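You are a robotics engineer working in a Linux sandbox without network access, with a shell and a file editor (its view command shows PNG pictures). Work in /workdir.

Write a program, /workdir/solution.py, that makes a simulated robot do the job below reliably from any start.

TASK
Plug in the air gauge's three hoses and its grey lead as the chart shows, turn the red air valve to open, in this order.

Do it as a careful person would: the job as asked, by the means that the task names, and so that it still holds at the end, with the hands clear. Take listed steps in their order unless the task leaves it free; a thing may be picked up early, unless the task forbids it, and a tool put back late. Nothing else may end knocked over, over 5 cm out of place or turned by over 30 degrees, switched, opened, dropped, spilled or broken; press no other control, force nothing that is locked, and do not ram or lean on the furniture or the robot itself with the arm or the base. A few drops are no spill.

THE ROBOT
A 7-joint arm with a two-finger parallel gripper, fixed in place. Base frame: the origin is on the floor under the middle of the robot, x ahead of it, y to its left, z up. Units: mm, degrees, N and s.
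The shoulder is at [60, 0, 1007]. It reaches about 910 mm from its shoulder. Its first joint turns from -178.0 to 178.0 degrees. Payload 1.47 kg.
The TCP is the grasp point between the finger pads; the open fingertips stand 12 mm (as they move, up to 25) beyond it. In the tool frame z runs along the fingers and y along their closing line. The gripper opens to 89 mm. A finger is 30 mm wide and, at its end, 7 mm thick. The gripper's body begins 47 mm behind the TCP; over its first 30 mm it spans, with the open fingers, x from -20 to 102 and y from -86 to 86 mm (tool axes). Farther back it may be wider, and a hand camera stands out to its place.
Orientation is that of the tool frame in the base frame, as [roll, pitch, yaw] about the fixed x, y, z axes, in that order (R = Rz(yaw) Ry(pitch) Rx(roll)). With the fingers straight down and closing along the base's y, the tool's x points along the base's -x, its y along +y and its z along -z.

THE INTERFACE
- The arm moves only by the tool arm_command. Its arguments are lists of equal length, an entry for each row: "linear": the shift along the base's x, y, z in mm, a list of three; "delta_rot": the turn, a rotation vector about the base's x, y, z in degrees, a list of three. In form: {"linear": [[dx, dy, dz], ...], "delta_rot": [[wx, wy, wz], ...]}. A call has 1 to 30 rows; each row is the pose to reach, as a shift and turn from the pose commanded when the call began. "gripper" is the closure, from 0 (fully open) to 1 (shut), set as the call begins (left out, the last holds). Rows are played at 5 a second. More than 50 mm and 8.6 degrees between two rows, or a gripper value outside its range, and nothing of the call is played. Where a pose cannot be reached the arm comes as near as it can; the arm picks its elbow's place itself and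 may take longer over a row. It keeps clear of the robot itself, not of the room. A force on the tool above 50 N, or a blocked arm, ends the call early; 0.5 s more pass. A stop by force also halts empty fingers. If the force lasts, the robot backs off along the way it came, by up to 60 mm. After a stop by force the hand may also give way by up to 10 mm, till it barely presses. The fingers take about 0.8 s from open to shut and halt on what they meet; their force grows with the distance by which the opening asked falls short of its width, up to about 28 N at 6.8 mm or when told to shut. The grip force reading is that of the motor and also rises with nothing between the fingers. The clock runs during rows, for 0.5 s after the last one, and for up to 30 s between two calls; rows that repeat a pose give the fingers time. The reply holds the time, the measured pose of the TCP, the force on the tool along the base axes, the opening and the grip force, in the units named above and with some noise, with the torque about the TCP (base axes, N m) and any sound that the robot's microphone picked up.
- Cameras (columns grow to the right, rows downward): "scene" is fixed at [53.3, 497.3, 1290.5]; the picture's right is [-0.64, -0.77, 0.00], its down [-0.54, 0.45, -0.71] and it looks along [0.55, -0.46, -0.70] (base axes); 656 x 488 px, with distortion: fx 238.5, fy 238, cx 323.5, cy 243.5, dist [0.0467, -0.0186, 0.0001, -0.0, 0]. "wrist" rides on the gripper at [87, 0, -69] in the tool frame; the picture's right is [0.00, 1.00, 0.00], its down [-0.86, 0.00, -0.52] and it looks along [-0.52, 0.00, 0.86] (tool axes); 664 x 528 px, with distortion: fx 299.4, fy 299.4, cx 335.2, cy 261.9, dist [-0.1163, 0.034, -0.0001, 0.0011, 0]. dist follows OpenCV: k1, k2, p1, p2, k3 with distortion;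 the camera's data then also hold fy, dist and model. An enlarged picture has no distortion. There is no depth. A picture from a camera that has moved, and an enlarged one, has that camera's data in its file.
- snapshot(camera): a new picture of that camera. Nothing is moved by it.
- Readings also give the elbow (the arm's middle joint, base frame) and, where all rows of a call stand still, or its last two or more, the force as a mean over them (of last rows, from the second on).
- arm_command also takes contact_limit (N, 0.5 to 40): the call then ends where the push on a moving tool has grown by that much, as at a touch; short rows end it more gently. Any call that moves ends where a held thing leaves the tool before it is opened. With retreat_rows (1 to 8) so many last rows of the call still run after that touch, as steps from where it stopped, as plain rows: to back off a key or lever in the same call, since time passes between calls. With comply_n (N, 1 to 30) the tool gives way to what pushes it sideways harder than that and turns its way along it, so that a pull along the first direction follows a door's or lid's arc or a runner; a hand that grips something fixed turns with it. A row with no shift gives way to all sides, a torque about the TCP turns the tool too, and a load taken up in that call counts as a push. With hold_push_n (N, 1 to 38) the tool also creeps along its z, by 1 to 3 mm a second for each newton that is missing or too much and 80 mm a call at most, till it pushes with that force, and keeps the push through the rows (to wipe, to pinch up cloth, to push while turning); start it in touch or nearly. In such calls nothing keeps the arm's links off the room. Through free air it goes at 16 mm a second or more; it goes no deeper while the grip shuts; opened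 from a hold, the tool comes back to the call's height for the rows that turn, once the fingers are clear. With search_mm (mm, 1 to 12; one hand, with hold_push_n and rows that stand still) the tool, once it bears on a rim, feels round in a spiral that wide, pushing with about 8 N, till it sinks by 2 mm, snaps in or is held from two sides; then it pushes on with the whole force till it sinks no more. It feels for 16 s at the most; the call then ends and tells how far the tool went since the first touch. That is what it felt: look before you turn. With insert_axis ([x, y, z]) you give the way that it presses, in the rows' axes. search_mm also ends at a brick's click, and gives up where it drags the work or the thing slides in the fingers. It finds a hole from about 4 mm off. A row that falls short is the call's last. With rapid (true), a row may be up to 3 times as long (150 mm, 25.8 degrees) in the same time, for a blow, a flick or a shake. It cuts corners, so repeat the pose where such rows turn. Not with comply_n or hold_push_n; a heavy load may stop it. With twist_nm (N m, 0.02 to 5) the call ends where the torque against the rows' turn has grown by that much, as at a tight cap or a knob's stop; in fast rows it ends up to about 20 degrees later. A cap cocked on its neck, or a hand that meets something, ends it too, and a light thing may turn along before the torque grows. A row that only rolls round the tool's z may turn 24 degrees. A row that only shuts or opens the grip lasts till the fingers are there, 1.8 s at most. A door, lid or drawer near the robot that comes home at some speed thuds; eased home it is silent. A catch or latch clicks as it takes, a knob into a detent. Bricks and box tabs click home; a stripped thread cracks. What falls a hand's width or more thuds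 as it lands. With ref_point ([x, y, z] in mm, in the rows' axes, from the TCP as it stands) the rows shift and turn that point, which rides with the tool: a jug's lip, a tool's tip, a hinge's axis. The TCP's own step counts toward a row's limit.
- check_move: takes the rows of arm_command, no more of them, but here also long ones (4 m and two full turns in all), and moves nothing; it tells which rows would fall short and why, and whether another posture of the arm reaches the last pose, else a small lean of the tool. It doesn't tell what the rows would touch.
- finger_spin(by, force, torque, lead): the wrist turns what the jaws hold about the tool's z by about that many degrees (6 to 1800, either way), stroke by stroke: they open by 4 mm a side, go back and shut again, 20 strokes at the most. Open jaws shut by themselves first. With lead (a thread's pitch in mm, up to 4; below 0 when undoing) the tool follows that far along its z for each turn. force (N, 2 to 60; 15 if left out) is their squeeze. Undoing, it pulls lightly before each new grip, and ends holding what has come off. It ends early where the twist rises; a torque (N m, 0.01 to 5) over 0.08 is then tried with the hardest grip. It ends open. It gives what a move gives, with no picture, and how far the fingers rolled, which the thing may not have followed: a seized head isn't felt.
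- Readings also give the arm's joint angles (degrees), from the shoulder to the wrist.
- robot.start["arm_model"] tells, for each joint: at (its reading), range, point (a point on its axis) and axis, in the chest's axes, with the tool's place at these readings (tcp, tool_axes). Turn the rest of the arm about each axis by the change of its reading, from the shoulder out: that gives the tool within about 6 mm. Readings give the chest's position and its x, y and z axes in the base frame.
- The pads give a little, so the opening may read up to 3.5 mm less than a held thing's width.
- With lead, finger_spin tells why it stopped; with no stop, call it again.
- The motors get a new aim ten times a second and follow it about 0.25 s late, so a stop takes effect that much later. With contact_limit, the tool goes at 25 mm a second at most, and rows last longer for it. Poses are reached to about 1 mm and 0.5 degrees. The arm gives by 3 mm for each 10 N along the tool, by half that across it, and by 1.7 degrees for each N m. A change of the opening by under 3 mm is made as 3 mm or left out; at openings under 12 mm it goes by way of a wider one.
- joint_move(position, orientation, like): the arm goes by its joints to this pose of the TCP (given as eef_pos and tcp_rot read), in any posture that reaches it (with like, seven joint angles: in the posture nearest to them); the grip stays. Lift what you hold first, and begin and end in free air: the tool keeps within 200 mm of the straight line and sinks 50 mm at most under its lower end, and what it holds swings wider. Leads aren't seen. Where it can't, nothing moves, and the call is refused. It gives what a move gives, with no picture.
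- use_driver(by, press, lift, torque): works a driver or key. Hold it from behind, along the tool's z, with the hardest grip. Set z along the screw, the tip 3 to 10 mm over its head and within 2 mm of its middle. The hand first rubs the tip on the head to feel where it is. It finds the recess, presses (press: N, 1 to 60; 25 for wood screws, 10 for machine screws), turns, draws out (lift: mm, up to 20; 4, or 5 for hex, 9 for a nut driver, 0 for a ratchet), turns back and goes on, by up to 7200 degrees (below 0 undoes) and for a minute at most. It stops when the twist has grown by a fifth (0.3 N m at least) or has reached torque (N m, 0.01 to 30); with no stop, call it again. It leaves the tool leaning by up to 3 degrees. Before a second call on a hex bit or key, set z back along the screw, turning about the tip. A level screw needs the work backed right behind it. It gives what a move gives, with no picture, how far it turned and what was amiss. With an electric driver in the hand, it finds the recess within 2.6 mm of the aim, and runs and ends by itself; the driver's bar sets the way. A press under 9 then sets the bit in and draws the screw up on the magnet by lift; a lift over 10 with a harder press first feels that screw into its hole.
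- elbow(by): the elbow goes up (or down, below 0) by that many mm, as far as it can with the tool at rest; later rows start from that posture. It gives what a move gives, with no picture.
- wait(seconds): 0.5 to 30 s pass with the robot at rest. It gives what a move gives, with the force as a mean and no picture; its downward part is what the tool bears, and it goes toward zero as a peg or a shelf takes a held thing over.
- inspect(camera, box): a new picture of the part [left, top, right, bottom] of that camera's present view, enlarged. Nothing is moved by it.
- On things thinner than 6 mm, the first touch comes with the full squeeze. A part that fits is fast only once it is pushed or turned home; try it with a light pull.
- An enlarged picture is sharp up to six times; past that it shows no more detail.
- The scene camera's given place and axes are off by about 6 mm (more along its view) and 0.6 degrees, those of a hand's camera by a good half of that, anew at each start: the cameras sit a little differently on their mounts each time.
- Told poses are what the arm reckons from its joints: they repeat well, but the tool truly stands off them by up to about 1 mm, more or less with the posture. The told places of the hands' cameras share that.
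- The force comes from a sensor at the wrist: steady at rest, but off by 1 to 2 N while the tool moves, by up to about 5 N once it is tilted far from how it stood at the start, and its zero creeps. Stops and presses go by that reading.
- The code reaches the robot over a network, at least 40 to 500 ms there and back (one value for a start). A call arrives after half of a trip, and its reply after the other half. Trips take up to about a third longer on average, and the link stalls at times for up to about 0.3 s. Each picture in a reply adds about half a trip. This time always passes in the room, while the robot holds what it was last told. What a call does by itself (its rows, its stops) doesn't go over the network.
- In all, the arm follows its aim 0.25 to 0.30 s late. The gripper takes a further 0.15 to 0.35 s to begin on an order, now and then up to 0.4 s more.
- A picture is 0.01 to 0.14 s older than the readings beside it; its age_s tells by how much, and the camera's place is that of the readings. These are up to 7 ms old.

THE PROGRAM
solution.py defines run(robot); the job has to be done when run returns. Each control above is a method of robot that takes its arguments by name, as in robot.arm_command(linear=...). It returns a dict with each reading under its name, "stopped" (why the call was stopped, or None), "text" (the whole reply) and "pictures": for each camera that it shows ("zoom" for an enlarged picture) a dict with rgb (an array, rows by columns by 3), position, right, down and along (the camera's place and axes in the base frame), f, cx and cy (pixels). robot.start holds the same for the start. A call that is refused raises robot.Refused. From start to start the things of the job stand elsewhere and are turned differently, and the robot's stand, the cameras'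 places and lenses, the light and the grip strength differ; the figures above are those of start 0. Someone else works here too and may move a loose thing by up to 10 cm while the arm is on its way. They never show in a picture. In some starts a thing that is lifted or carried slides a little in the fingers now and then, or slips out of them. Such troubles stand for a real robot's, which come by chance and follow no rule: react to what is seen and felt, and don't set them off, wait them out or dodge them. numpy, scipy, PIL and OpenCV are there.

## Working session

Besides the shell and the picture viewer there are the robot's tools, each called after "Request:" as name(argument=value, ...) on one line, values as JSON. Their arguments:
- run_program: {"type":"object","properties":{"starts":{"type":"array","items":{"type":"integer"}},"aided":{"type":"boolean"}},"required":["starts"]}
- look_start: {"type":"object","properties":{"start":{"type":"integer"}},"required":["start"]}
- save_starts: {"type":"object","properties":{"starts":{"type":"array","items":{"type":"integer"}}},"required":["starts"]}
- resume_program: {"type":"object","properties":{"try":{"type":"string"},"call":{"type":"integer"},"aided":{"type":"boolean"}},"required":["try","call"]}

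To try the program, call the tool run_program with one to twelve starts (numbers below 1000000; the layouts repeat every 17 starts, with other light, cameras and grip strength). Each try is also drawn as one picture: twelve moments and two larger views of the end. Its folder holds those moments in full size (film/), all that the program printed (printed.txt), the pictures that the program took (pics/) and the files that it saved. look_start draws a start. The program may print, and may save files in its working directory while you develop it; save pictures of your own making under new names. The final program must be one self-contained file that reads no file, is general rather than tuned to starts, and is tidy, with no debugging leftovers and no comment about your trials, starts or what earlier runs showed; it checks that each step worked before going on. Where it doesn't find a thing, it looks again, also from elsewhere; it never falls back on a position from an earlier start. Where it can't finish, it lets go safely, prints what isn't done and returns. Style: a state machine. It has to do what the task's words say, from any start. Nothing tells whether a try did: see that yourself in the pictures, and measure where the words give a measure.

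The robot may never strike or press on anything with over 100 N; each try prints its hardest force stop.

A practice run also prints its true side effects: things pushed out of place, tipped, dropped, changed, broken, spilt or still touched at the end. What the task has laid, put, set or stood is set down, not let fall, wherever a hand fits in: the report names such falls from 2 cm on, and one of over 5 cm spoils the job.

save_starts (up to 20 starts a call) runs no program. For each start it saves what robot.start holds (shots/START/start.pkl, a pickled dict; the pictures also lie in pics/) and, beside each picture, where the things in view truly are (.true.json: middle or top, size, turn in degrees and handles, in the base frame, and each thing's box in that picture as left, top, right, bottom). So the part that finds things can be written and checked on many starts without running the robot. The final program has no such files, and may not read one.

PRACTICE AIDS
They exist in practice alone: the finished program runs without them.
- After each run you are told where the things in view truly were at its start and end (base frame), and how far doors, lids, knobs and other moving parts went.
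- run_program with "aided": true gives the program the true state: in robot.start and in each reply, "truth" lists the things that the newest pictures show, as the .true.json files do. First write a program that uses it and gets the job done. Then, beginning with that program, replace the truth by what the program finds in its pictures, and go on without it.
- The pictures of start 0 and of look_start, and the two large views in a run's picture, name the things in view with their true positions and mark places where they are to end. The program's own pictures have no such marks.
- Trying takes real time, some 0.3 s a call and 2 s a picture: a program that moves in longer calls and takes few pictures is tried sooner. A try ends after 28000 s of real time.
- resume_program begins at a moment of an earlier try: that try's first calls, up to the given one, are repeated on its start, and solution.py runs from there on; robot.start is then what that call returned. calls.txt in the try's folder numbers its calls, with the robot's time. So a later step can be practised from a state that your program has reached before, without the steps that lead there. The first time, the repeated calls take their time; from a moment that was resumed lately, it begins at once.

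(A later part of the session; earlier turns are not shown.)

```bash
cd /workdir && cat dev/p5_arm.py
```

```text
# ---------------------------------------------------------------- the arm

FINGERTIP = vec(0, 0, 25)       # tool frame, with the fingers nearly shut
CAMERA = vec(87, 0, -69)
FULL_OPENING = 89.0
TRAVEL_HEIGHT = 110.0


class Trouble(Exception):
    """A step did not do what it should."""


class Arm:
    """The robot, spoken to in the bench frame.  A pose is the place of the point
    between the fingertips with the yaw, pitch and roll of attitude()."""

    def __init__(self, robot):
        self.robot, self.reading, self.heard = robot, robot.start, ''
        self.frame, self.mount = Frame(), np.zeros(6)
        self.rest_force, self.idle_force, self.shut = np.zeros(3), np.zeros(3), False
        model = robot.start['arm_model']
        _, shoulder, _, elbow, _, wrist, flange = np.array(model['point'])
        self.shoulder_in_base = np.array(robot.start['chest position']) + shoulder @ robot.start['chest axes']
        self.stretch = np.linalg.norm(elbow - shoulder) + np.linalg.norm(wrist - elbow)
        self.hand_length = abs((model['tcp'] - wrist) @ model['axis'][6]) + FINGERTIP[2]
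        self.wrist_offset = np.linalg.norm(np.cross(flange - wrist, model['axis'][6]))

    @property
    def shoulder(self):
        return self.frame.from_base(self.shoulder_in_base)

    @property
    def axes(self):
        return self.frame.axes.T @ Rotation.from_euler('xyz', self.reading['tcp_rot'], degrees=True).as_matrix()

    @property
    def tip(self):
        return self.frame.from_base(self.reading['eef_pos']) + self.axes @ FINGERTIP

    @property
    def angles(self):
        yaw, roll, pitch = Rotation.from_matrix(self.axes @ np.diag([1, -1, -1])).as_euler('ZXY', degrees=True)
        return vec(self.unwind(yaw, self.tip), -pitch, roll)

    @property
    def opening(self):
        return self.reading['width']

    @property
    def force(self):
        """The force on the hand, over that at the last tare."""
        return self.frame.axes.T @ self.reading.get('mean force', self.reading['wrist_force']) - self.rest_force

    @property
    def load(self):
        """The force on the hand, over that on the empty hand in free air."""
        return self.force + self.rest_force - self.idle_force

    def spare_reach(self, tip, axes):
        """By how much the arm could still stretch at this pose."""
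        wrist = tip - self.hand_length * axes[:, 2] - self.shoulder
        along = wrist @ axes[:, 2]
        return self.stretch - math.hypot(along, np.linalg.norm(wrist - along * axes[:, 2]) - self.wrist_offset)

    def unwind(self, yaw, place):
        """The same yaw, counted as the wrist's last joint has to reach it there."""
        outward = bearing(place - self.shoulder)
        return outward + wrap(yaw - outward)

    def note(self, reply):
        self.reading = reply
        self.heard += ' '.join(line for line in reply['text'].splitlines() if 'heard' in line)
        return reply

    def rows(self, poses):
        tcp, axes = self.tip - self.axes @ FINGERTIP, self.axes
        turned = [(tip, attitude(*angles)) for tip, angles in poses]
        return {'linear': [(self.frame.axes @ (tip - to @ FINGERTIP - tcp)).tolist() for tip, to in turned],
                'delta_rot': [(self.frame.axes @ to_rotvec(to @ axes.T)).tolist() for _, to in turned]}

    def reaches(self, poses):
        return 'would fall short' not in self.robot.check_move(**self.rows(poses))

    def command(self, rows, opening=None, **options):
        if opening is not None:
            self.shut = opening == 0
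            options['gripper'] = float(np.clip(1 - opening / FULL_OPENING, 0, 1))
        return self.note(self.robot.arm_command(**rows, **options))

    def follow(self, poses, step=42.0, opening=None, **options):
        """Pass through the poses in straight lines; true unless something stopped the arm."""
        path, (tip, angles) = [], (self.tip, self.angles)
        for to_tip, to_angles in poses:
            to_tip, to_angles = np.array(to_tip, float), np.array(to_angles, float)
            count = math.ceil(max(np.linalg.norm(to_tip - tip) / step, np.linalg.norm(to_angles - angles) / 7, 1))
            path += [(tip + (to_tip - tip) * k / count, angles + (to_angles - angles) * k / count)
                     for k in range(1, count + 1)]
            tip, angles = to_tip, to_angles
        path.append(path[-1])
        while path:
            count = 1
            while count < min(len(path), 30) and np.linalg.norm(path[count][1] - self.angles) < 150:
                count += 1
            part, path = path[:count], path[count:]
            if self.command(self.rows(part), opening, **options)['stopped']:
                return False
            if path and np.linalg.norm(self.tip - part[-1][0]) > 6:
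                return False
        return True

    def travel(self, tip, angles, opening=None, height=TRAVEL_HEIGHT):
        """Go to a pose over everything that is in front of the devices."""
        tip = np.array(tip, float)
        angles = vec(self.unwind(angles[0], tip), *angles[1:])
        poses = []
        if self.tip[2] < height - 5:
            poses.append((vec(*self.tip[:2], height), self.angles))
        if tip[2] < height:
            poses.append((vec(*tip[:2], height), angles))
        return self.follow(poses + [(tip, angles)], opening=opening) and np.linalg.norm(self.tip - tip) < 6

    def slide(self, shifts, opening=None, **options):
        """Move the arm's aim through these shifts from where it is now."""
        linear = (np.array(shifts, float) @ self.frame.axes.T).tolist()
        return self.command({'linear': linear, 'delta_rot': [[0, 0, 0]] * len(linear)}, opening, **options)

    def nudge(self, shift=(0, 0, 0), rest=2, opening=None, **options):
        return self.slide([shift] * (1 + rest), opening, **options)

    def steer(self, shift, angles, about):
        """Shift the arm's aim, and turn it about a point by most of what the tool lacks of these angles."""
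        lack = np.clip(0.7 * to_rotvec(attitude(*angles) @ self.axes.T), -2, 2)
        linear, turning, lever = (self.frame.axes @ v for v in (shift, lack, about - self.tip + self.axes @ FINGERTIP))
        self.command({'linear': [linear.tolist()] * 3, 'delta_rot': [turning.tolist()] * 3}, ref_point=lever.tolist())

    def touch_down(self, tip, beyond=5.0):
        """Sink on this place till the hand meets something."""
        self.tare()
        aside, height = (tip - self.tip) * (1, 1, 0), self.tip[2] - tip[2]
        depths = *np.arange(4, height - 7, 4), *np.arange(max(height - 6.5, 1), height + beyond, 1.5)
        return bool(self.slide([aside - depth * UP for depth in depths], contact_limit=3.0)['stopped'])

    def tare(self):
        if 'mean force' not in self.reading:
            self.nudge()
        self.rest_force = self.rest_force + self.force

    def settle(self, tip, angles, within=0.5):
        for _ in range(3):
            if np.linalg.norm(self.tip - tip) < within and np.abs(self.angles - angles).max() < 0.7:
                break
            self.follow([(tip, angles)])

    def untwist(self):
        """Get the arm out of a wound-up posture, high over the bench."""
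        joints = self.reading['joint angles']
        if abs(joints[2]) > 70 or abs(joints[4]) > 90 or joints[5] < 0:
            pose = vec(np.clip(self.tip[0], 100, 300), -180, 220), (90, 10, 0)
            self.travel(*pose)
            self.unfold(*pose)

    def unfold(self, tip, angles):
        """Go to a pose by the joints, ending with the elbow up and the wrist unwound."""
        axes = attitude(*angles)
        place = self.frame.to_base(tip - axes @ FINGERTIP)
        outward = bearing(place - self.shoulder_in_base)
        self.note(self.robot.joint_move(
            position=place.tolist(),
            orientation=Rotation.from_matrix(self.frame.axes @ axes).as_euler('xyz', degrees=True).tolist(),
            like=[outward, 0, 0, 100, 0, 90, wrap(outward - self.frame.yaw - angles[0])]))

    def picture(self, camera='wrist'):
        return dict(self.robot.snapshot(camera=camera)['pictures'][camera], opening=self.opening)

    def view(self, picture=None):
        return View(picture or self.picture(), self.frame, self.mount)

    def view_of_fingers(self):
        """An enlarged view of what is between the fingertips."""
        column, row = View(self.robot.start['pictures']['wrist']).centre
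        box = [round(edge) for edge in (column - 100, row - 45, column + 100, row + 140)]
        return self.view(self.robot.inspect(camera='wrist', box=box)['pictures']['zoom'])

    def aim_camera(self, place, angles, opening=FULL_OPENING):
        return self.travel(place + attitude(*angles) @ (FINGERTIP - CAMERA), angles, opening)
```

```bash
cd /workdir && head -c 29000 dev/p7_job.py
```

```text
# ---------------------------------------------------------------- the job

SURVEY_POSES = [((40, -140, 215), (180, 22, -18)), ((140, -100, 215), (90, 24, 0)), ((120, -140, 215), (0, 20, 14)),
                ((480, -140, 215), (0, 22, 18)), ((500, -150, 215), (90, 42, 0)), ((330, -130, 215), (90, 34, 0)),
                ((330, -140, 215), (160, 15, -18))]
LOOK_POSES = [((x, -115, 340), (90, 16, 0)) for x in (-40, 270, 580)]
SPARE_LOOK_POSES = [((x, -60, 300), (90, 20, 0)) for x in (-170, 120, 420, 640)]
# In this order no plug has to be carried past a socket that another cord hangs from.
INNER_ENDS = ('readout B', 'readout KEY', 'readout AIR', 'readout A')
OUTER_ENDS = ('ring gauge IN', 'supply OUT', 'bore gauge IN', 'palm button IN')
CARRY_HEIGHT = 55.0
LANE = -85.0            # y at which a carried plug clears those that are plugged in
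PIN_LENGTH = PIN_TIP - BODY_FRONT
PAST_THE_RIM = 4.5      # depth from which a pin is surely in its hole
INWARD = vec(0, 1, 0)
SIDEWAYS = vec(1, 0, 1)
MOST_ROUNDS = 45
MOST_TROUBLES = 45


class Hold:
    """How a plug sits in the fingers: its middle in the tool's axes from the fingertips,
    and the tool's angles at which it is level and points at the devices."""

    def __init__(self, middle, angles):
        self.middle, self.angles = middle, angles

    def pose_for(self, place):
        return place - attitude(*self.angles) @ self.middle, self.angles


class Job:
    """The state machine: each state is a method that returns the next one."""

    def __init__(self, robot):
        self.arm = Arm(robot)
        self.overviews = list(robot.start['pictures'].values())
        self.survey_pictures = []
        self.surveyed = self.touched = self.valve_open = False
        self.socket_error = np.zeros(3)     # where seated plugs were felt to be, from where the pictures put them
        self.bench = None
        self.gaps = {}                      # socket with a plug in it: how far that stands out from home
        self.loose = {}                     # empty socket: the plug that is meant for it
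        self.tries = collections.Counter()  # by the kind of chore and its socket
        self.bad_holds = []
        self.plug = self.socket = self.grasp = self.hold = self.lever = None
        self.rounds = self.troubles = self.misses = self.valve_turns = 0

    def run(self):
        state = self.find_bench
        while state:
            try:
                state = state()
            except (Trouble, self.arm.robot.Refused) as trouble:
                print(f'{state.__name__}: {trouble}')
                self.troubles += 1
                state = self.recover if self.troubles < MOST_TROUBLES + 3 else self.report

    # ------------------------------------------------------------ getting the lie of things

    def find_bench(self):
        frame, quality = find_row(self.overviews)
        if quality < 0.65:
            return self.look_round
        self.arm.frame = frame
        return self.survey

    def look_round(self):
        """Take more pictures of the room, from near the robot."""
        arm = self.arm
        if len(self.overviews) > 2:
            return self.report
        for outward in (-50, 0, 50):
            arm.unfold(arm.shoulder + 340 * heading(outward), (outward, 25, 0))
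            self.overviews += [arm.picture(), arm.picture('scene')]
        return self.find_bench

    def survey(self):
        """Measure the row of sockets, and the camera's mount with it, from several sides."""
        arm = self.arm
        if len(self.survey_pictures) >= 3 * len(SURVEY_POSES):
            return self.report
        arm.unfold(vec(200, -160, 220), (90, 10, 0))
        elsewhere = len(self.survey_pictures) * vec(2, -2, 1)
        for place, angles in SURVEY_POSES:
            arm.aim_camera(place + elsewhere, angles)
            self.survey_pictures.append(arm.picture())
        frame, mount = arm.frame, arm.mount
        for slack in (30, 6):
            frame, mount, sightings = fit_bench(self.survey_pictures, frame, mount, slack)
        if sightings < 12:
            return self.survey
        arm.frame, arm.mount, self.surveyed = frame, mount, True
        return self.look

    def views_from(self, poses):
        arm, views = self.arm, []
        arm.untwist()
        for place, angles in poses[::1 if arm.tip[0] < 270 else -1]:
            arm.aim_camera(vec(*place), angles)
            arm.idle_force = arm.force + arm.rest_force
            views.append(arm.view())
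            arm.untwist()
        return views

    def take_stock(self, views):
        """Note what is in the sockets and what lies loose; true if every plug is accounted for."""
        fronts = BenchMap(views, (-60, -200), (610, 0), 1.0, level=SOCKET_HEIGHT)
        gaps = {socket: fronts.seat_gap(socket, colour) for colour, pair in WIRING.items() for socket in pair}
        self.gaps = {socket: gap for socket, gap in gaps.items() if gap is not None}
        self.bench = BenchMap(views, (-380, -300), (920, 110), 1.25, self.gaps)
        self.loose = {}
        for colour, sockets in WIRING.items():
            empty = [socket for socket in sockets if socket not in self.gaps]
            plugs = [p for p in self.bench.plugs(colour) if len(p.cord) > 5][:len(empty)] if empty else []
            plugs.sort(key=lambda p: p.place[0])
            if len(plugs) < len(empty) and plugs and plugs[0].cord[-1, 0] < plugs[0].place[0]:
                empty = empty[1:]
            self.loose.update({socket: plug.uncurled(socket) for socket, plug in zip(empty, plugs)})
        return len(self.gaps) + len(self.loose) == len(SOCKETS)

    def infer_the_rest(self):
        """Follow the cords of plugs that do not show from their other ends."""
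        for colour, sockets in WIRING.items():
            for socket, other in (sockets, sockets[::-1]):
                known = Plug(colour, seat(other), 90) if other in self.gaps else self.loose.get(other)
                if known and socket not in self.gaps and socket not in self.loose:
                    known.cord = self.bench.trace(known)
                    if len(known.cord) > 5:
                        self.loose[socket] = known.far_end().uncurled(socket)

    def look(self):
        self.rounds += 1
        views = self.views_from(LOOK_POSES)
        if not self.take_stock(views) and not self.take_stock(views + self.views_from(SPARE_LOOK_POSES)):
            self.infer_the_rest()
        return self.choose if self.touched else self.touch_bench

    def touch_bench(self):
        """Feel for the bench top, which tells the height of the sockets better than pictures do."""
        arm, angles = self.arm, vec(90, 9, 0)
        tip = Planner(arm, self.bench, self.gaps).bare_spot() + corner_drop(attitude(*angles), 17) * UP
        arm.travel(tip + 24 * UP, angles, opening=17)
        met = arm.touch_down(tip, beyond=8)
        level = arm.tip[2] - corner_drop(arm.axes, 17)
        if not met or abs(level) > 3.6 + self.troubles:
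            raise Trouble('the bench top is not where the pictures put it')
        arm.frame, arm.mount, _ = fit_bench(self.survey_pictures, arm.frame, arm.mount, 6, arm.frame.origin[2] + level)
        self.touched = True
        return self.choose

    # ------------------------------------------------------------ deciding

    @staticmethod
    def partner(socket):
        return next(other for pair in WIRING.values() if socket in pair for other in pair if other != socket)

    def unfinished(self):
        return [socket for socket in SOCKETS if self.gaps.get(socket, PIN_LENGTH) > 3]

    def overshoot(self, socket):
        """How far the inner end of a left-hand hose has to be drawn back to lie before its socket."""
        if socket not in INNER_ENDS[2:] or socket not in self.loose:
            return 0
        beyond = self.loose[socket].place[0] - SOCKETS[socket]
        return beyond if beyond > 28 else 0

    def stubborn(self, socket):
        """How often the plug for this socket has had to be shifted."""
        return self.tries['shift', socket]

    def clutter_borne(self, socket):
        return 25 + 20 * min(self.stubborn(socket), 3)

    def neighbours(self, socket):
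        """Sockets of the other loose plugs that lie, with the start of their cords, against the plug for this one."""
        plug = self.loose[socket]
        return [other for other, near in self.loose.items() if near.colour != plug.colour
                and span(np.vstack([near.place, near.cord[:25]]) - plug.at(-10)).min() < 28]

    def place_in_queue(self, socket):
        """Inner ends first, unless their cords would bar the way of others; stubborn plugs wait a while."""
        waiting = (self.tries['pick', socket] + self.tries['shift', socket]) // 6 + 2 * (socket == OUTER_ENDS[-1])
        if socket in OUTER_ENDS:
            other = self.partner(socket)
            strayed = other in self.gaps and (self.loose[socket].place[0] - SOCKETS[other]) * self.outer_side(socket) < 0
            return (0, -1, 0) if strayed and waiting < 3 else (waiting, len(SOCKETS) + OUTER_ENDS.index(socket), 0)
        ways = [sorted((plug.place[0], SOCKETS[other])) for other, plug in self.loose.items()
                if other in INNER_ENDS and other != socket]
        return waiting, sum(low - 22 < SOCKETS[socket] < high + 22 for low, high in ways), INNER_ENDS.index(socket)

    def chores(self, planner):
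        """What could be done next, the most pressing first: its kind, socket, state and grasp."""
        queue = sorted(self.loose, key=self.place_in_queue)
        plugs = [(socket, self.loose[socket]) for socket in queue]
        for socket, plug in plugs:
            if plug.place[1] < self.bench.edge:
                yield 'haul', socket, self.haul, planner.grasp_to_shift(plug, 130 * self.outer_side(socket))
        for socket, plug in plugs:
            if plug.place[1] < self.bench.edge + 35 and self.tries['rescue', socket] < 3:
                yield 'rescue', socket, self.shift, planner.grasp_to_shift(plug)
        for socket, plug in plugs:
            if self.overshoot(self.partner(socket)) and self.tries['pull', socket] < 4:
                yield 'pull', socket, self.shift, planner.grasp_to_shift(plug)
        for socket, plug in plugs[1:]:
            walled_in = plug.place[1] > -45 and np.abs(plug.cord[:25, 0] - SOCKETS[queue[0]]).min() < 55
            if walled_in and self.tries['rescue', socket] < 3:
                yield 'rescue', socket, self.shift, planner.grasp_to_shift(plug)
        for socket, plug in plugs:
            yield 'pick', socket, self.pick, planner.grasp_to_plug_in(plug, self.clutter_borne(socket))
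            if self.stubborn(socket) > self.tries['clear', socket]:
                self.tries['clear', socket] += 1
                for other in self.neighbours(socket):
                    yield 'shift', other, self.shift, planner.grasp_to_shift(self.loose[other])
            yield 'shift', socket, self.shift, planner.grasp_to_shift(plug)

    def choose(self):
        if not self.unfinished():
            return self.report if self.valve_open else self.look_at_valve
        if self.rounds > MOST_ROUNDS or self.troubles > MOST_TROUBLES:
            return self.report
        self.misses = 0
        self.socket = next((socket for socket in self.unfinished() if socket in self.gaps), None)
        if self.socket:
            return self.take_in_socket
        for kind, socket, state, grasp in self.chores(Planner(self.arm, self.bench, self.gaps, self.bad_holds)):
            if grasp:
                self.socket, self.plug, self.grasp = socket, grasp.plug, grasp
                self.tries[kind, socket] += 1
                return state
        self.bad_holds.clear()
        self.troubles += 5
        raise Trouble('no plug is to be had')

    # ------------------------------------------------------------ taking and moving plugs

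    def look_closely(self):
        """A map of the planned hold's surroundings, from straight above it."""
        arm, grasp = self.arm, self.grasp
        for yaw in (grasp.angles[0], bearing(grasp.point - arm.shoulder)):
            camera, angles = vec(*grasp.point[:2], 205), vec(yaw, 12, grasp.angles[2] / 2)
            axes = attitude(*angles)
            while clearance(camera + (FINGERTIP - CAMERA + hand_points(30)) @ axes.T).min() < 12:
                camera[2] += 10
            if arm.spare_reach(camera + axes @ (FINGERTIP - CAMERA), axes) > -5:
                break
        if not arm.aim_camera(camera, angles, grasp.opening):
            if np.linalg.norm(arm.tip - camera - axes @ (FINGERTIP - CAMERA)) > 60:
                self.spoil_hold('cannot get over the plug', 40)
        return BenchMap([arm.view()], grasp.point[:2] - 110, grasp.point[:2] + 110, 0.7, self.gaps)

    def spoil_hold(self, reason, radius=12):
        self.bad_holds.append((self.grasp.point, radius))
        raise Trouble(reason)

    def close_on(self, grasp):
        """Come down on the bench round a plug or cord and shut the fingers."""
        arm, over = self.arm, grasp.tip + 24 * UP
        height = arm.tip[2] if abs(arm.angles[0] - grasp.angles[0]) > 35 else 60
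        path = [(grasp.tip + height * UP, grasp.angles), (over, grasp.angles)]
        if not arm.reaches(path + [(grasp.tip, grasp.angles)]):
            self.spoil_hold('the hold is out of reach', 40)
        if not arm.follow(path, opening=grasp.opening):
            self.spoil_hold('stopped on the way down')
        arm.settle(over, grasp.angles, within=1.0)
        if np.linalg.norm(arm.tip - over) > 3 or np.abs(arm.angles - grasp.angles).max() > 3:
            self.spoil_hold('the hand does not get to the hold', 40)
        arm.touch_down(grasp.tip)
        if arm.tip[2] - corner_drop(arm.axes, grasp.opening) > 7:
            self.spoil_hold('the fingers came down on something')
        arm.nudge(rest=4, opening=0)

    def holds_plug(self):
        return PLUG_WIDTHS[0] < self.arm.opening < PLUG_WIDTHS[1]

    def pick(self):
        arm = self.arm
        close = self.look_closely()
        found = [p for p in close.plugs(self.plug.colour) if np.linalg.norm(p.place - self.plug.place) < 30]
        if not found:
            raise Trouble(f'the {self.plug.colour} plug is no longer where it was')
        self.plug = found[0].uncurled(self.socket)
        self.grasp = (Planner(arm, close, self.gaps).grasp_to_plug_in(self.plug, self.clutter_borne(self.socket) + 20)
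                      or self.spoil_hold('no clear hold on the plug'))
        self.close_on(self.grasp)
        if not self.holds_plug():
            raise Trouble(f'the fingers shut to {arm.opening:.1f} mm')
        self.hold = Hold(arm.axes.T @ (self.plug.place - arm.tip) * (1, 0, 1), vec(90, arm.angles[1], 0))
        return self.carry

    def lean_to_reach(self):
        """Roll the hold until the arm reaches the socket with it."""
        for roll in (0, -5, -10, -15, -20, -25):
            self.hold.angles[2] = roll
            tip, angles = self.hold.pose_for(seat(self.socket) + 6 * INWARD)
            if self.arm.spare_reach(tip, attitude(*angles)) > 22:
                break

    def carry(self):
        arm = self.arm
        self.lean_to_reach()
        tip, angles = self.hold.pose_for(vec(SOCKETS[self.socket], LANE, CARRY_HEIGHT))
        lifted = vec(*arm.tip[:2], tip[2])
        path = [(lifted, arm.angles), (vec(lifted[0], min(lifted[1], tip[1]), tip[2]), arm.angles), (tip, angles)]
        low, high = sorted((lifted[0], tip[0]))
        may_snag = any(low < SOCKETS[socket] < high for socket in self.gaps)
        if not arm.follow(path, step=25, **({'contact_limit': 15.0} if may_snag else {})):
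            raise Trouble('stopped on the way to the socket')
        return self.take_aim

    def take_aim(self):
        """See how the plug sits in the fingers now."""
        arm, hold = self.arm, self.hold
        if not self.holds_plug():
            raise Trouble('the plug has left the fingers')
        fit = EdgeFit(arm.view_of_fingers(), arm.tip, arm.axes, self.plug.colour)
        pose, score = fit.best(hold.middle, hold.angles[1])
        if score < 0.4:
            raise Trouble('cannot make out the plug in the fingers')
        self.hold = Hold(pose[:3], vec(90 - pose[4], pose[3] - 0.5, 0))
        self.lean_to_reach()
        tip, angles = self.hold.pose_for(seat(self.socket))
        hand = tip + hand_points(arm.opening) @ attitude(*angles).T
        if angles[1] > 27 or abs(pose[4]) > 8 or clearance(hand, self.gaps).min() < 0:
            raise Trouble('the plug sits badly in the fingers')
        return self.enter

    # ------------------------------------------------------------ plugging in

    def pose_at(self, depth):
        """The pose that has the held plug's pin so deep in the socket."""
        return self.hold.pose_for(seat(self.socket) + self.socket_error + (depth - PIN_LENGTH) * INWARD)

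    def from_home(self):
        """Where the held plug is, from where it would be if it were home."""
        return self.arm.tip + self.arm.axes @ self.hold.middle - seat(self.socket) - self.socket_error

    def depth(self):
        return self.from_home()[1] + PIN_LENGTH

    def advance(self, by):
        """A step into the socket that gives way sideways and keeps the plug straight."""
        mouth = seat(self.socket) + self.socket_error + BODY_FRONT * INWARD
        self.arm.steer(0.3 * self.arm.force * SIDEWAYS + by * INWARD, self.hold.angles, mouth)

    def ease(self):
        """Give way till the hand presses on nothing."""
        for _ in range(8):
            if np.linalg.norm(self.arm.force) < 2.5:
                break
            self.advance(np.clip(0.4 * self.arm.force[1], -3.5, 3.5))

    def enter(self):
        """Get the pin past the socket's rim, by feel if it does not go straight in."""
        arm = self.arm
        tip, angles = self.pose_at(-14)
        arm.follow([(vec(tip[0], arm.tip[1] + 15, tip[2] + 6), angles), (tip, angles)], step=15)
        arm.follow([self.pose_at(-9)])
        arm.follow([self.pose_at(-4.5)])
        arm.tare()
        arm.heard = ''
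        arm.follow([self.pose_at(-3), self.pose_at(8)], step=1.5, contact_limit=7.0)
        arm.nudge()
        for _ in range(4):
            if self.depth() > PAST_THE_RIM or -arm.force[1] > 8:
                break
            self.advance(2.0)
        if self.depth() < PAST_THE_RIM:
            self.ease()
            arm.nudge(rest=3, hold_push_n=10, search_mm=6, insert_axis=(arm.frame.axes @ INWARD).tolist())
            for _ in range(2):
                self.advance(0)
        return self.push_home if self.depth() > PAST_THE_RIM and self.holds_plug() else self.draw_back

    def draw_back(self):
        """Back away from the socket for another try."""
        self.misses += 1
        if self.misses > 2:
            raise Trouble('the pin does not go into the socket')
        self.leave_socket()
        return self.take_aim

    def leave_socket(self):
        arm = self.arm
        clear = arm.tip - (self.depth() + 10) * INWARD
        arm.follow([(clear, arm.angles)], step=5)
        arm.follow([self.hold.pose_for(vec(SOCKETS[self.socket], LANE, CARRY_HEIGHT))], step=20)

    def push_home(self):
        arm = self.arm
        for _ in range(18):
            if 'snap' in arm.heard or -arm.force[1] > 27 or self.depth() > PIN_LENGTH + 2:
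                break
            self.advance(2.5 if -arm.force[1] < 10 else 1.8)
        self.ease()
        if 'snap' in arm.heard or self.depth() > PIN_LENGTH - 2:
            return self.tug
        return self.let_go if self.depth() > 6 or not self.grasp else self.draw_back

    def tug(self):
        """Try the plug with a light pull."""
        arm, error = self.arm, self.from_home()
        start = self.depth()
        for _ in range(8):
            self.advance(-0.9)
            if arm.force[1] > 4 or start - self.depth() > 3:
                break
        if start - self.depth() > 3 and self.misses < 2:
            self.misses += 1
            arm.heard = ''
            return self.push_home
        if self.grasp and 'snap' in arm.heard:
            self.socket_error += 0.5 * np.clip(error, -3, 3)
        self.ease()
        return self.let_go

    def take_in_socket(self):
        """Take a fresh, straight hold on a plug that is only part of the way in."""
        arm = self.arm
        self.grasp, self.hold = None, Hold(vec(8, 0, -3.5), vec(90, 9, 0))
        self.lean_to_reach()
        tip, angles = self.pose_at(PIN_LENGTH - self.gaps[self.socket])
        arm.travel(tip + 30 * UP, angles, opening=28)
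        arm.settle(tip + 30 * UP, angles, within=1.0)
        if arm.touch_down(tip, beyond=0):
            raise Trouble('the fingers came down on something')
        arm.settle(tip, angles)
        arm.tare()
        arm.nudge(rest=4, opening=0)
        if not self.holds_plug():
            raise Trouble(f'the fingers shut to {arm.opening:.1f} mm')
        arm.heard = ''
        return self.push_home

    # ------------------------------------------------------------ putting things down

    def errand(self, places, drawn):
        """Cost of places for the chosen plug, and of drawing its cord's other end along by so much."""
        plug, goal, other = self.plug, SOCKETS[self.socket], self.partner(self.socket)
        pull = self.overshoot(other)
        cost = np.abs(drawn - pull) / 12 if other in INNER_ENDS and other in self.loose else 0
        if pull:
            lie = {socket: self.loose[socket].cord[:35, 1].mean() for socket in OUTER_ENDS[:2] if socket in self.loose}
            return cost + np.abs(places[:, 1] - (-155 if lie[self.socket] == min(lie.values()) else -55)) / 30
        astray = np.abs(places[:, 0] - goal)
        return (cost + astray / 900 + over(astray, max(abs(plug.place[0] - goal), 20), 30)
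                + over(-span(places - plug.place), -np.clip(25 * self.stubborn(self.socket), 30, 90), 6))

    def better_place(self):
        """Shift and turn from the present grasp to where its plug is easy to take."""
        other = self.partner(self.socket)
        far_end = (seat(other) + BOOT_BACK * INWARD if other in self.gaps
                   else self.loose[other].place if other in self.loose else self.plug.cord[-1])
        return Planner(self.arm, self.bench, self.gaps, self.bad_holds).shift_for(self.grasp, far_end, self.errand)

    def sight_hold(self):
        """Bring the planned hold onto its cord, which may arch and shows its true run only from above."""
        for _ in range(2):
            grasp = self.grasp
            run = self.look_closely().run_near(self.plug.colour, grasp.point, grasp.angles[0], 40 if grasp.arc else 6)
            if run is None:
                self.spoil_hold(f'the {self.plug.colour} cord is no longer where it was')
            point, yaw = run
            if grasp.arc:
                self.grasp = grasp.moved(point, yaw if abs(yaw - grasp.angles[0]) > 10 else grasp.angles[0])
            if span(point - grasp.point) < 10:
                break

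    def take_hold(self):
        self.sight_hold()
        grasp = self.grasp
        if clearance(grasp.tip + hand_points(grasp.opening) @ grasp.axes.T, self.gaps).min() < 0:
            self.spoil_hold('no clear hold on the cord')
        self.close_on(grasp)
        if self.arm.opening < 2:
            self.spoil_hold('the fingers shut on nothing')

    def shift(self):
        """Move a plug to a better place on the bench."""
        arm = self.arm
        move, turning = self.better_place()
        self.take_hold()
        lift = (75 if self.stubborn(self.socket) > 2 else 32) * UP
        start, end, angles = arm.tip, arm.tip + move, arm.angles + (turning, 0, 0)
        off_the_wall = vec(start[0], min(start[1], max(end[1], LANE)), start[2]) if self.gaps else start
        arm.follow([(start + lift, arm.angles), (off_the_wall + lift, arm.angles), (end + lift, angles)], step=18)
        return self.set_down

    def outer_side(self, socket):
        """1 for the right-hand socket of a cord, -1 for its left-hand one."""
        return math.copysign(1, SOCKETS[socket] - SOCKETS[self.partner(socket)])

    def haul(self):
        """Take a cord where it hangs over the bench's edge, and lift it till its plug is in."""
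        arm, lane, arc = self.arm, self.bench.edge + 160, self.grasp.arc
        root = vec(*self.plug.cord[-1, :2], SOCKET_HEIGHT * (self.partner(self.socket) in self.gaps))
        self.sight_hold()
        point, yaw = self.grasp.point, self.grasp.angles[0]
        slope = heading(yaw)[1]
        if arc and abs(slope) > 0.6:
            along = np.clip((self.bench.edge + 13 - point[1]) / slope, -30, 30)
            self.grasp = self.grasp.moved(point + along * heading(yaw), yaw)
        self.take_hold()
        start, angles = arm.tip, arm.angles
        scope = math.sqrt(max((0.95 * np.linalg.norm(start - root)) ** 2 - (lane - root[1]) ** 2, 80 ** 2))
        rise = min(scope, arc + 80 - root[2], 240 - root[2])
        leeway = math.sqrt(scope ** 2 - rise ** 2)
        top = vec(root[0] + np.clip(start[0] - root[0], -leeway, leeway), lane, root[2] + rise)
        arm.follow([(start + (top - start) * (0.4, 0.4, 0.65), angles), (top, angles)], contact_limit=7.0)
        return self.lay_in

    def lay_in(self):
        """Lay a hauled cord along the bench, curved away from the edge if it is long."""
        arm, top, side = self.arm, self.arm.tip, self.outer_side(self.socket)
        long = top[2] < self.grasp.arc + 45
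        end = vec(top[0] + 140 * side * long, self.bench.edge + 125, 35)
        outwards = self.grasp.angles[0] + 180 * (heading(self.grasp.angles[0])[1] > 0)
        turning = wrap(90 - side * (50 if long else 85) - outwards)
        outward = bearing(end - arm.shoulder)
        turned = vec(np.clip(arm.angles[0] + turning, outward - 148, outward + 148), 0, 0)
        parts = (0.3, -0.5, 0.14), (0.7, 0.3, 0.45), 1
        arm.follow([(top + (end - top) * part, turned) for part in parts], step=14)
        return self.set_down

    def put_down(self):
        """Lay the held plug on a free part of the bench, near where it came from."""
        arm = self.arm
        if abs(self.from_home()[0]) < 10 and self.depth() > -20:
            self.leave_socket()
        move, turning = self.better_place()
        angles = vec(self.grasp.angles[0] + turning, np.clip(self.hold.angles[1], 5, 15), 0)
        self.hold = None
        arm.follow([(vec(*(self.grasp.point + move)[:2], CARRY_HEIGHT), angles)], step=22)
        return self.set_down

    def set_down(self):
        """Lower what is held onto the bench, wherever the hand has got to."""
        arm = self.arm
        tip = vec(*arm.tip[:2], corner_drop(arm.axes, arm.opening) + 1.5)
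        if arm.tip[2] > tip[2] + 40:
            arm.follow([(tip + 30 * UP, arm.angles)], step=16)
        arm.touch_down(tip, beyond=0)
        return self.let_go

    def let_go(self):
        arm = self.arm
        self.hold = None
        if arm.shut:
            arm.nudge(rest=3, opening=max(arm.opening + 12, 18))
        if arm.tip[2] < TRAVEL_HEIGHT + 20:
            clear = arm.tip - 20 * arm.axes[:, 2]
            arm.follow([(clear, arm.angles)])
            roomy = clearance(clear + hand_points(50) @ arm.axes.T, self.gaps).min() > 25
            arm.follow([(vec(*clear[:2], TRAVEL_HEIGHT + 40), arm.angles)], step=25, opening=50 if roomy else None)
        return self.shake_off if np.linalg.norm(arm.load) > 4 else self.look

    def shake_off(self):
        """Slacken a cord that is caught round a finger, till it slips off."""
        arm = self.arm
        for opening in (12, 50, 12):
            slack = arm.tip + 40 * arm.load / np.linalg.norm(arm.load)
            slack[1] = min(slack[1], -70)
            arm.follow([(vec(*slack[:2], 90), arm.angles)], step=20, opening=opening)
            arm.follow([(vec(*slack[:2], TRAVEL_HEIGHT + 90), arm.angles)], contact_limit=6.0)
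            if np.linalg.norm(arm.load) < 4:
                break
        return self.look

    def recover(self):
        if not self.surveyed:
            return self.find_bench
        return self.put_down if self.hold and self.grasp and self.arm.opening > 2 else self.let_go

    # ------------------------------------------------------------ the valve

    def look_at_valve(self):
        arm = self.arm
        for place in ((0, 85, 270), (-40, 60, 250)):
            arm.travel(vec(*arm.tip[:2], max(arm.tip[2], 150)), arm.angles)
            arm.aim_camera(vec(*place), (90, 25, 0), 40)
            self.lever = find_lever(arm.view())
            if self.lever is not None:
                break
        else:
            raise Trouble('the valve does not show')
        self.valve_open = abs(self.lever - VALVE_OPEN) < 5
        if self.valve_open:
            return self.look
        self.valve_turns += 1
        return self.turn_valve if se
```

```bash
cd /workdir && tail -c +28900 dev/p7_job.py; cat dev/x_full.py; cat dev/mkres.py; cat dev/ed.py
```

```text
open:
            return self.look
        self.valve_turns += 1
        return self.turn_valve if self.valve_turns < 5 else self.report

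    def turn_valve(self):
        arm, tip = self.arm, VALVE - 8 * UP
        start, end = vec(self.lever, 15, 0), vec(VALVE_OPEN + 2, 15, 0)
        arm.follow([(tip + 50 * UP, start), (tip + 24 * UP, start)], opening=40)
        if arm.touch_down(tip, beyond=0):
            raise Trouble('the fingers came down on the valve')
        arm.nudge(rest=5, opening=0)
        if arm.opening < 6:
            raise Trouble('the fingers missed the lever')
        arm.follow([(arm.tip, start + (end - start) * k / 20) for k in range(1, 21)], twist_nm=0.8)
        arm.nudge(rest=4, opening=40)
        arm.follow([(arm.tip + 60 * UP, arm.angles)])
        return self.look_at_valve

    # ------------------------------------------------------------ the end

    def report(self):
        for socket in self.unfinished():
            print(f'not done: no plug is home in {socket}')
        print('all is plugged in and the air is on' if self.valve_open and not self.unfinished()
              else 'not done: the air valve is not open' if not self.valve_open else 'the air is on')


def run(robot):
    Job(robot).run()

import pickle
MOST_ROUNDS=26
_LOG=open('log.txt','w'); _DATA=[]
def _w(*a): print(*a,file=_LOG,flush=True)
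def _f(x,n=1): return '['+' '.join(('%.'+str(n)+'f')%v for v in x)+']'
class _Spy:
    def __init__(s,robot): s._r=robot; s.start=robot.start; s.Refused=robot.Refused; s.job=None; s.n=0; s.truth=robot.start.get('truth'); s.state=''
    def __getattr__(s,name):
        f=getattr(s._r,name)
        def call(**k):
            r=f(**k); s.n+=1
            if r.get('pictures'):
                s.truth=r.get('truth'); j=s.job; a=j.arm
                info=dict(n=s.n,state=s.state,truth=s.truth,frame=(a.frame.origin,a.frame.yaw),mount=a.mount,tip=a.tip,axes=a.axes,opening=a.opening,held=j.hold.middle if j.hold else None,socket=j.socket,colour=j.plug.colour if j.plug else None,plugged=dict(j.gaps),shoulder=a.shoulder)
                _DATA.append(info); pickle.dump(_DATA,open('data.pkl','wb'))
            return r
        return call
_note=Arm.note
def _note2(self,reply):
    r=_note(self,reply); j=self.robot.job
    ex=[l[:70]+(l[70:120] if 'reach' in l else '') for l in reply['text'].splitlines() if 'short' in l or 'heard' in l]
    _w('  #%d t%.0f'%(self.robot.n,reply['t']),_f(self.tip),_f(self.angles),'F',_f(self.force),'w',self.opening,('d %.1f e %s T %s'%(j.depth(),_f(j.from_home()[[0,2]]),_f(self.frame.axes.T@reply['torque'],2)) if j and j.hold and j.socket and j.depth()>-16 else ''),'J',_f(reply['joint angles'],0),(reply['stopped'] or '')[:60],*ex)
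    return r
Arm.note=_note2
_best=EdgeFit.best
def _best2(self,m,p):
    r=_best(self,m,p); _w('   fit',_f(r[0]),round(r[1],2),'guess',_f(m),round(p,1)); return r
EdgeFit.best=_best2
def _wrapstate(name):
    f=getattr(Job,name)
    def g(self):
        spy=self.arm.robot; spy.state=name; gr=self.grasp
        _w('==',name,*([self.socket,self.plug.colour,_f(self.plug.place[:2],0),round(self.plug.yaw),'arc',gr.arc,_f(gr.angles,0),'open',gr.opening,'clutter',round(gr.clutter)] if name in('pick','shift','carry','haul') else [self.socket] if name=='take_in_socket' else []))
        try: r=f(self)
        except Exception as e: _w('!! TROUBLE',name,e); raise
        if name=='look' and self.bench is not None:
            im=draw_map(self.bench,self.loose.values(),0.5); cv2.putText(im,'#%d'%spy.n,(4,14),0,0.5,(255,255,255),1)
            for c,pair in WIRING.items():
                for s in pair:
                    if s in self.gaps: cv2.circle(im,(int((SOCKETS[s]+380)*.5),48),4,{'blue':(255,80,0),'red':(0,0,255),'yellow':(0,220,255),'grey':(200,200,200)}[c],-1 if self.gaps[s]<3 else 1)
            cv2.imwrite('map%02d.png'%self.rounds,im); _w('   edge',self.bench.edge,'gaps',_f(self.gaps.values()),{s:(_f(p.place[:2],0),round(p.yaw),round(float(p.score),2)) for s,p in self.loose.items()})
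        if name=='tug': _w('   socket_error',_f(self.socket_error))
        if name=='look_at_valve': _w('   lever',self.lever)
        if name=='touch_bench': _w('   frame',_f(self.arm.frame.origin),round(self.arm.frame.yaw,2),_f(self.arm.mount,2))
        return r
    g.__name__=name; setattr(Job,name,g)
for _n in 'find_bench look_round survey look touch_bench choose pick carry take_aim enter draw_back push_home tug take_in_socket shift put_down set_down let_go recover shake_off lay_in haul look_at_valve turn_valve report'.split():
    if hasattr(Job,_n): _wrapstate(_n)
_sf=Planner.shift_for
def _sf2(self,g,far,e):
    r=_sf(self,g,far,e); _w('   move',_f(r[0][:2],0),r[1],'expect',_f(follow_hand(g,r[0][None],np.array([r[1]]))[0][0,:2],0)); return r
Planner.shift_for=_sf2
def run(robot):
    spy=_Spy(robot); job=Job(spy); spy.job=job
    if 'RESUME' in globals(): RESUME(job)
    else: job.run()
# usage: mkres.py RUN CALL  -> writes dev/x_res.py (RESUME hook with that run's frame)
import sys,pickle,base64,re,numpy as np
d=sys.argv[1]; D=pickle.load(open(d+'/data.pkl','rb')); i=[x for x in D if x['n']<=int(sys.argv[2])][-1]
s=int(re.search(r'start(\d+)',d).group(1))%17; st=pickle.load(open(f'/workdir/shots/{s}/start.pkl','rb'))
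keep={k:st[k] for k in ('arm_model','chest position','chest axes')}
body=sys.argv[3] if len(sys.argv)>3 else 'job.find_bench=lambda: job.let_go; job.find_bench.__name__="x"; job.run()'
open('/workdir/dev/x_res.py','w').write(f'''
_KEEP={keep!r}
_run=run
def run(robot):
    robot.start.update({{k:v for k,v in _KEEP.items() if k not in robot.start}})
    robot.start['pictures']=robot.snapshot(camera='wrist')['pictures']
    _run(robot)
def RESUME(job):
    job.arm.frame=Frame({i['frame'][0].tolist()},{float(i['frame'][1])}); job.arm.mount=np.array({i['mount'].tolist()}); job.surveyed=job.touched=True
    {body}
''')
def sub(f,a,b,n=1):
    f='/workdir/dev/'+f; s=open(f).read(); assert s.count(a)>=1,(f,a); open(f,'w').write(s.replace(a,b,n))
def cut(f,a,z,b):
    f='/workdir/dev/'+f; s=open(f).read(); i=s.index(a); j=s.index(z,i) if z else len(s); open(f,'w').write(s[:i]+b+s[j:])
```

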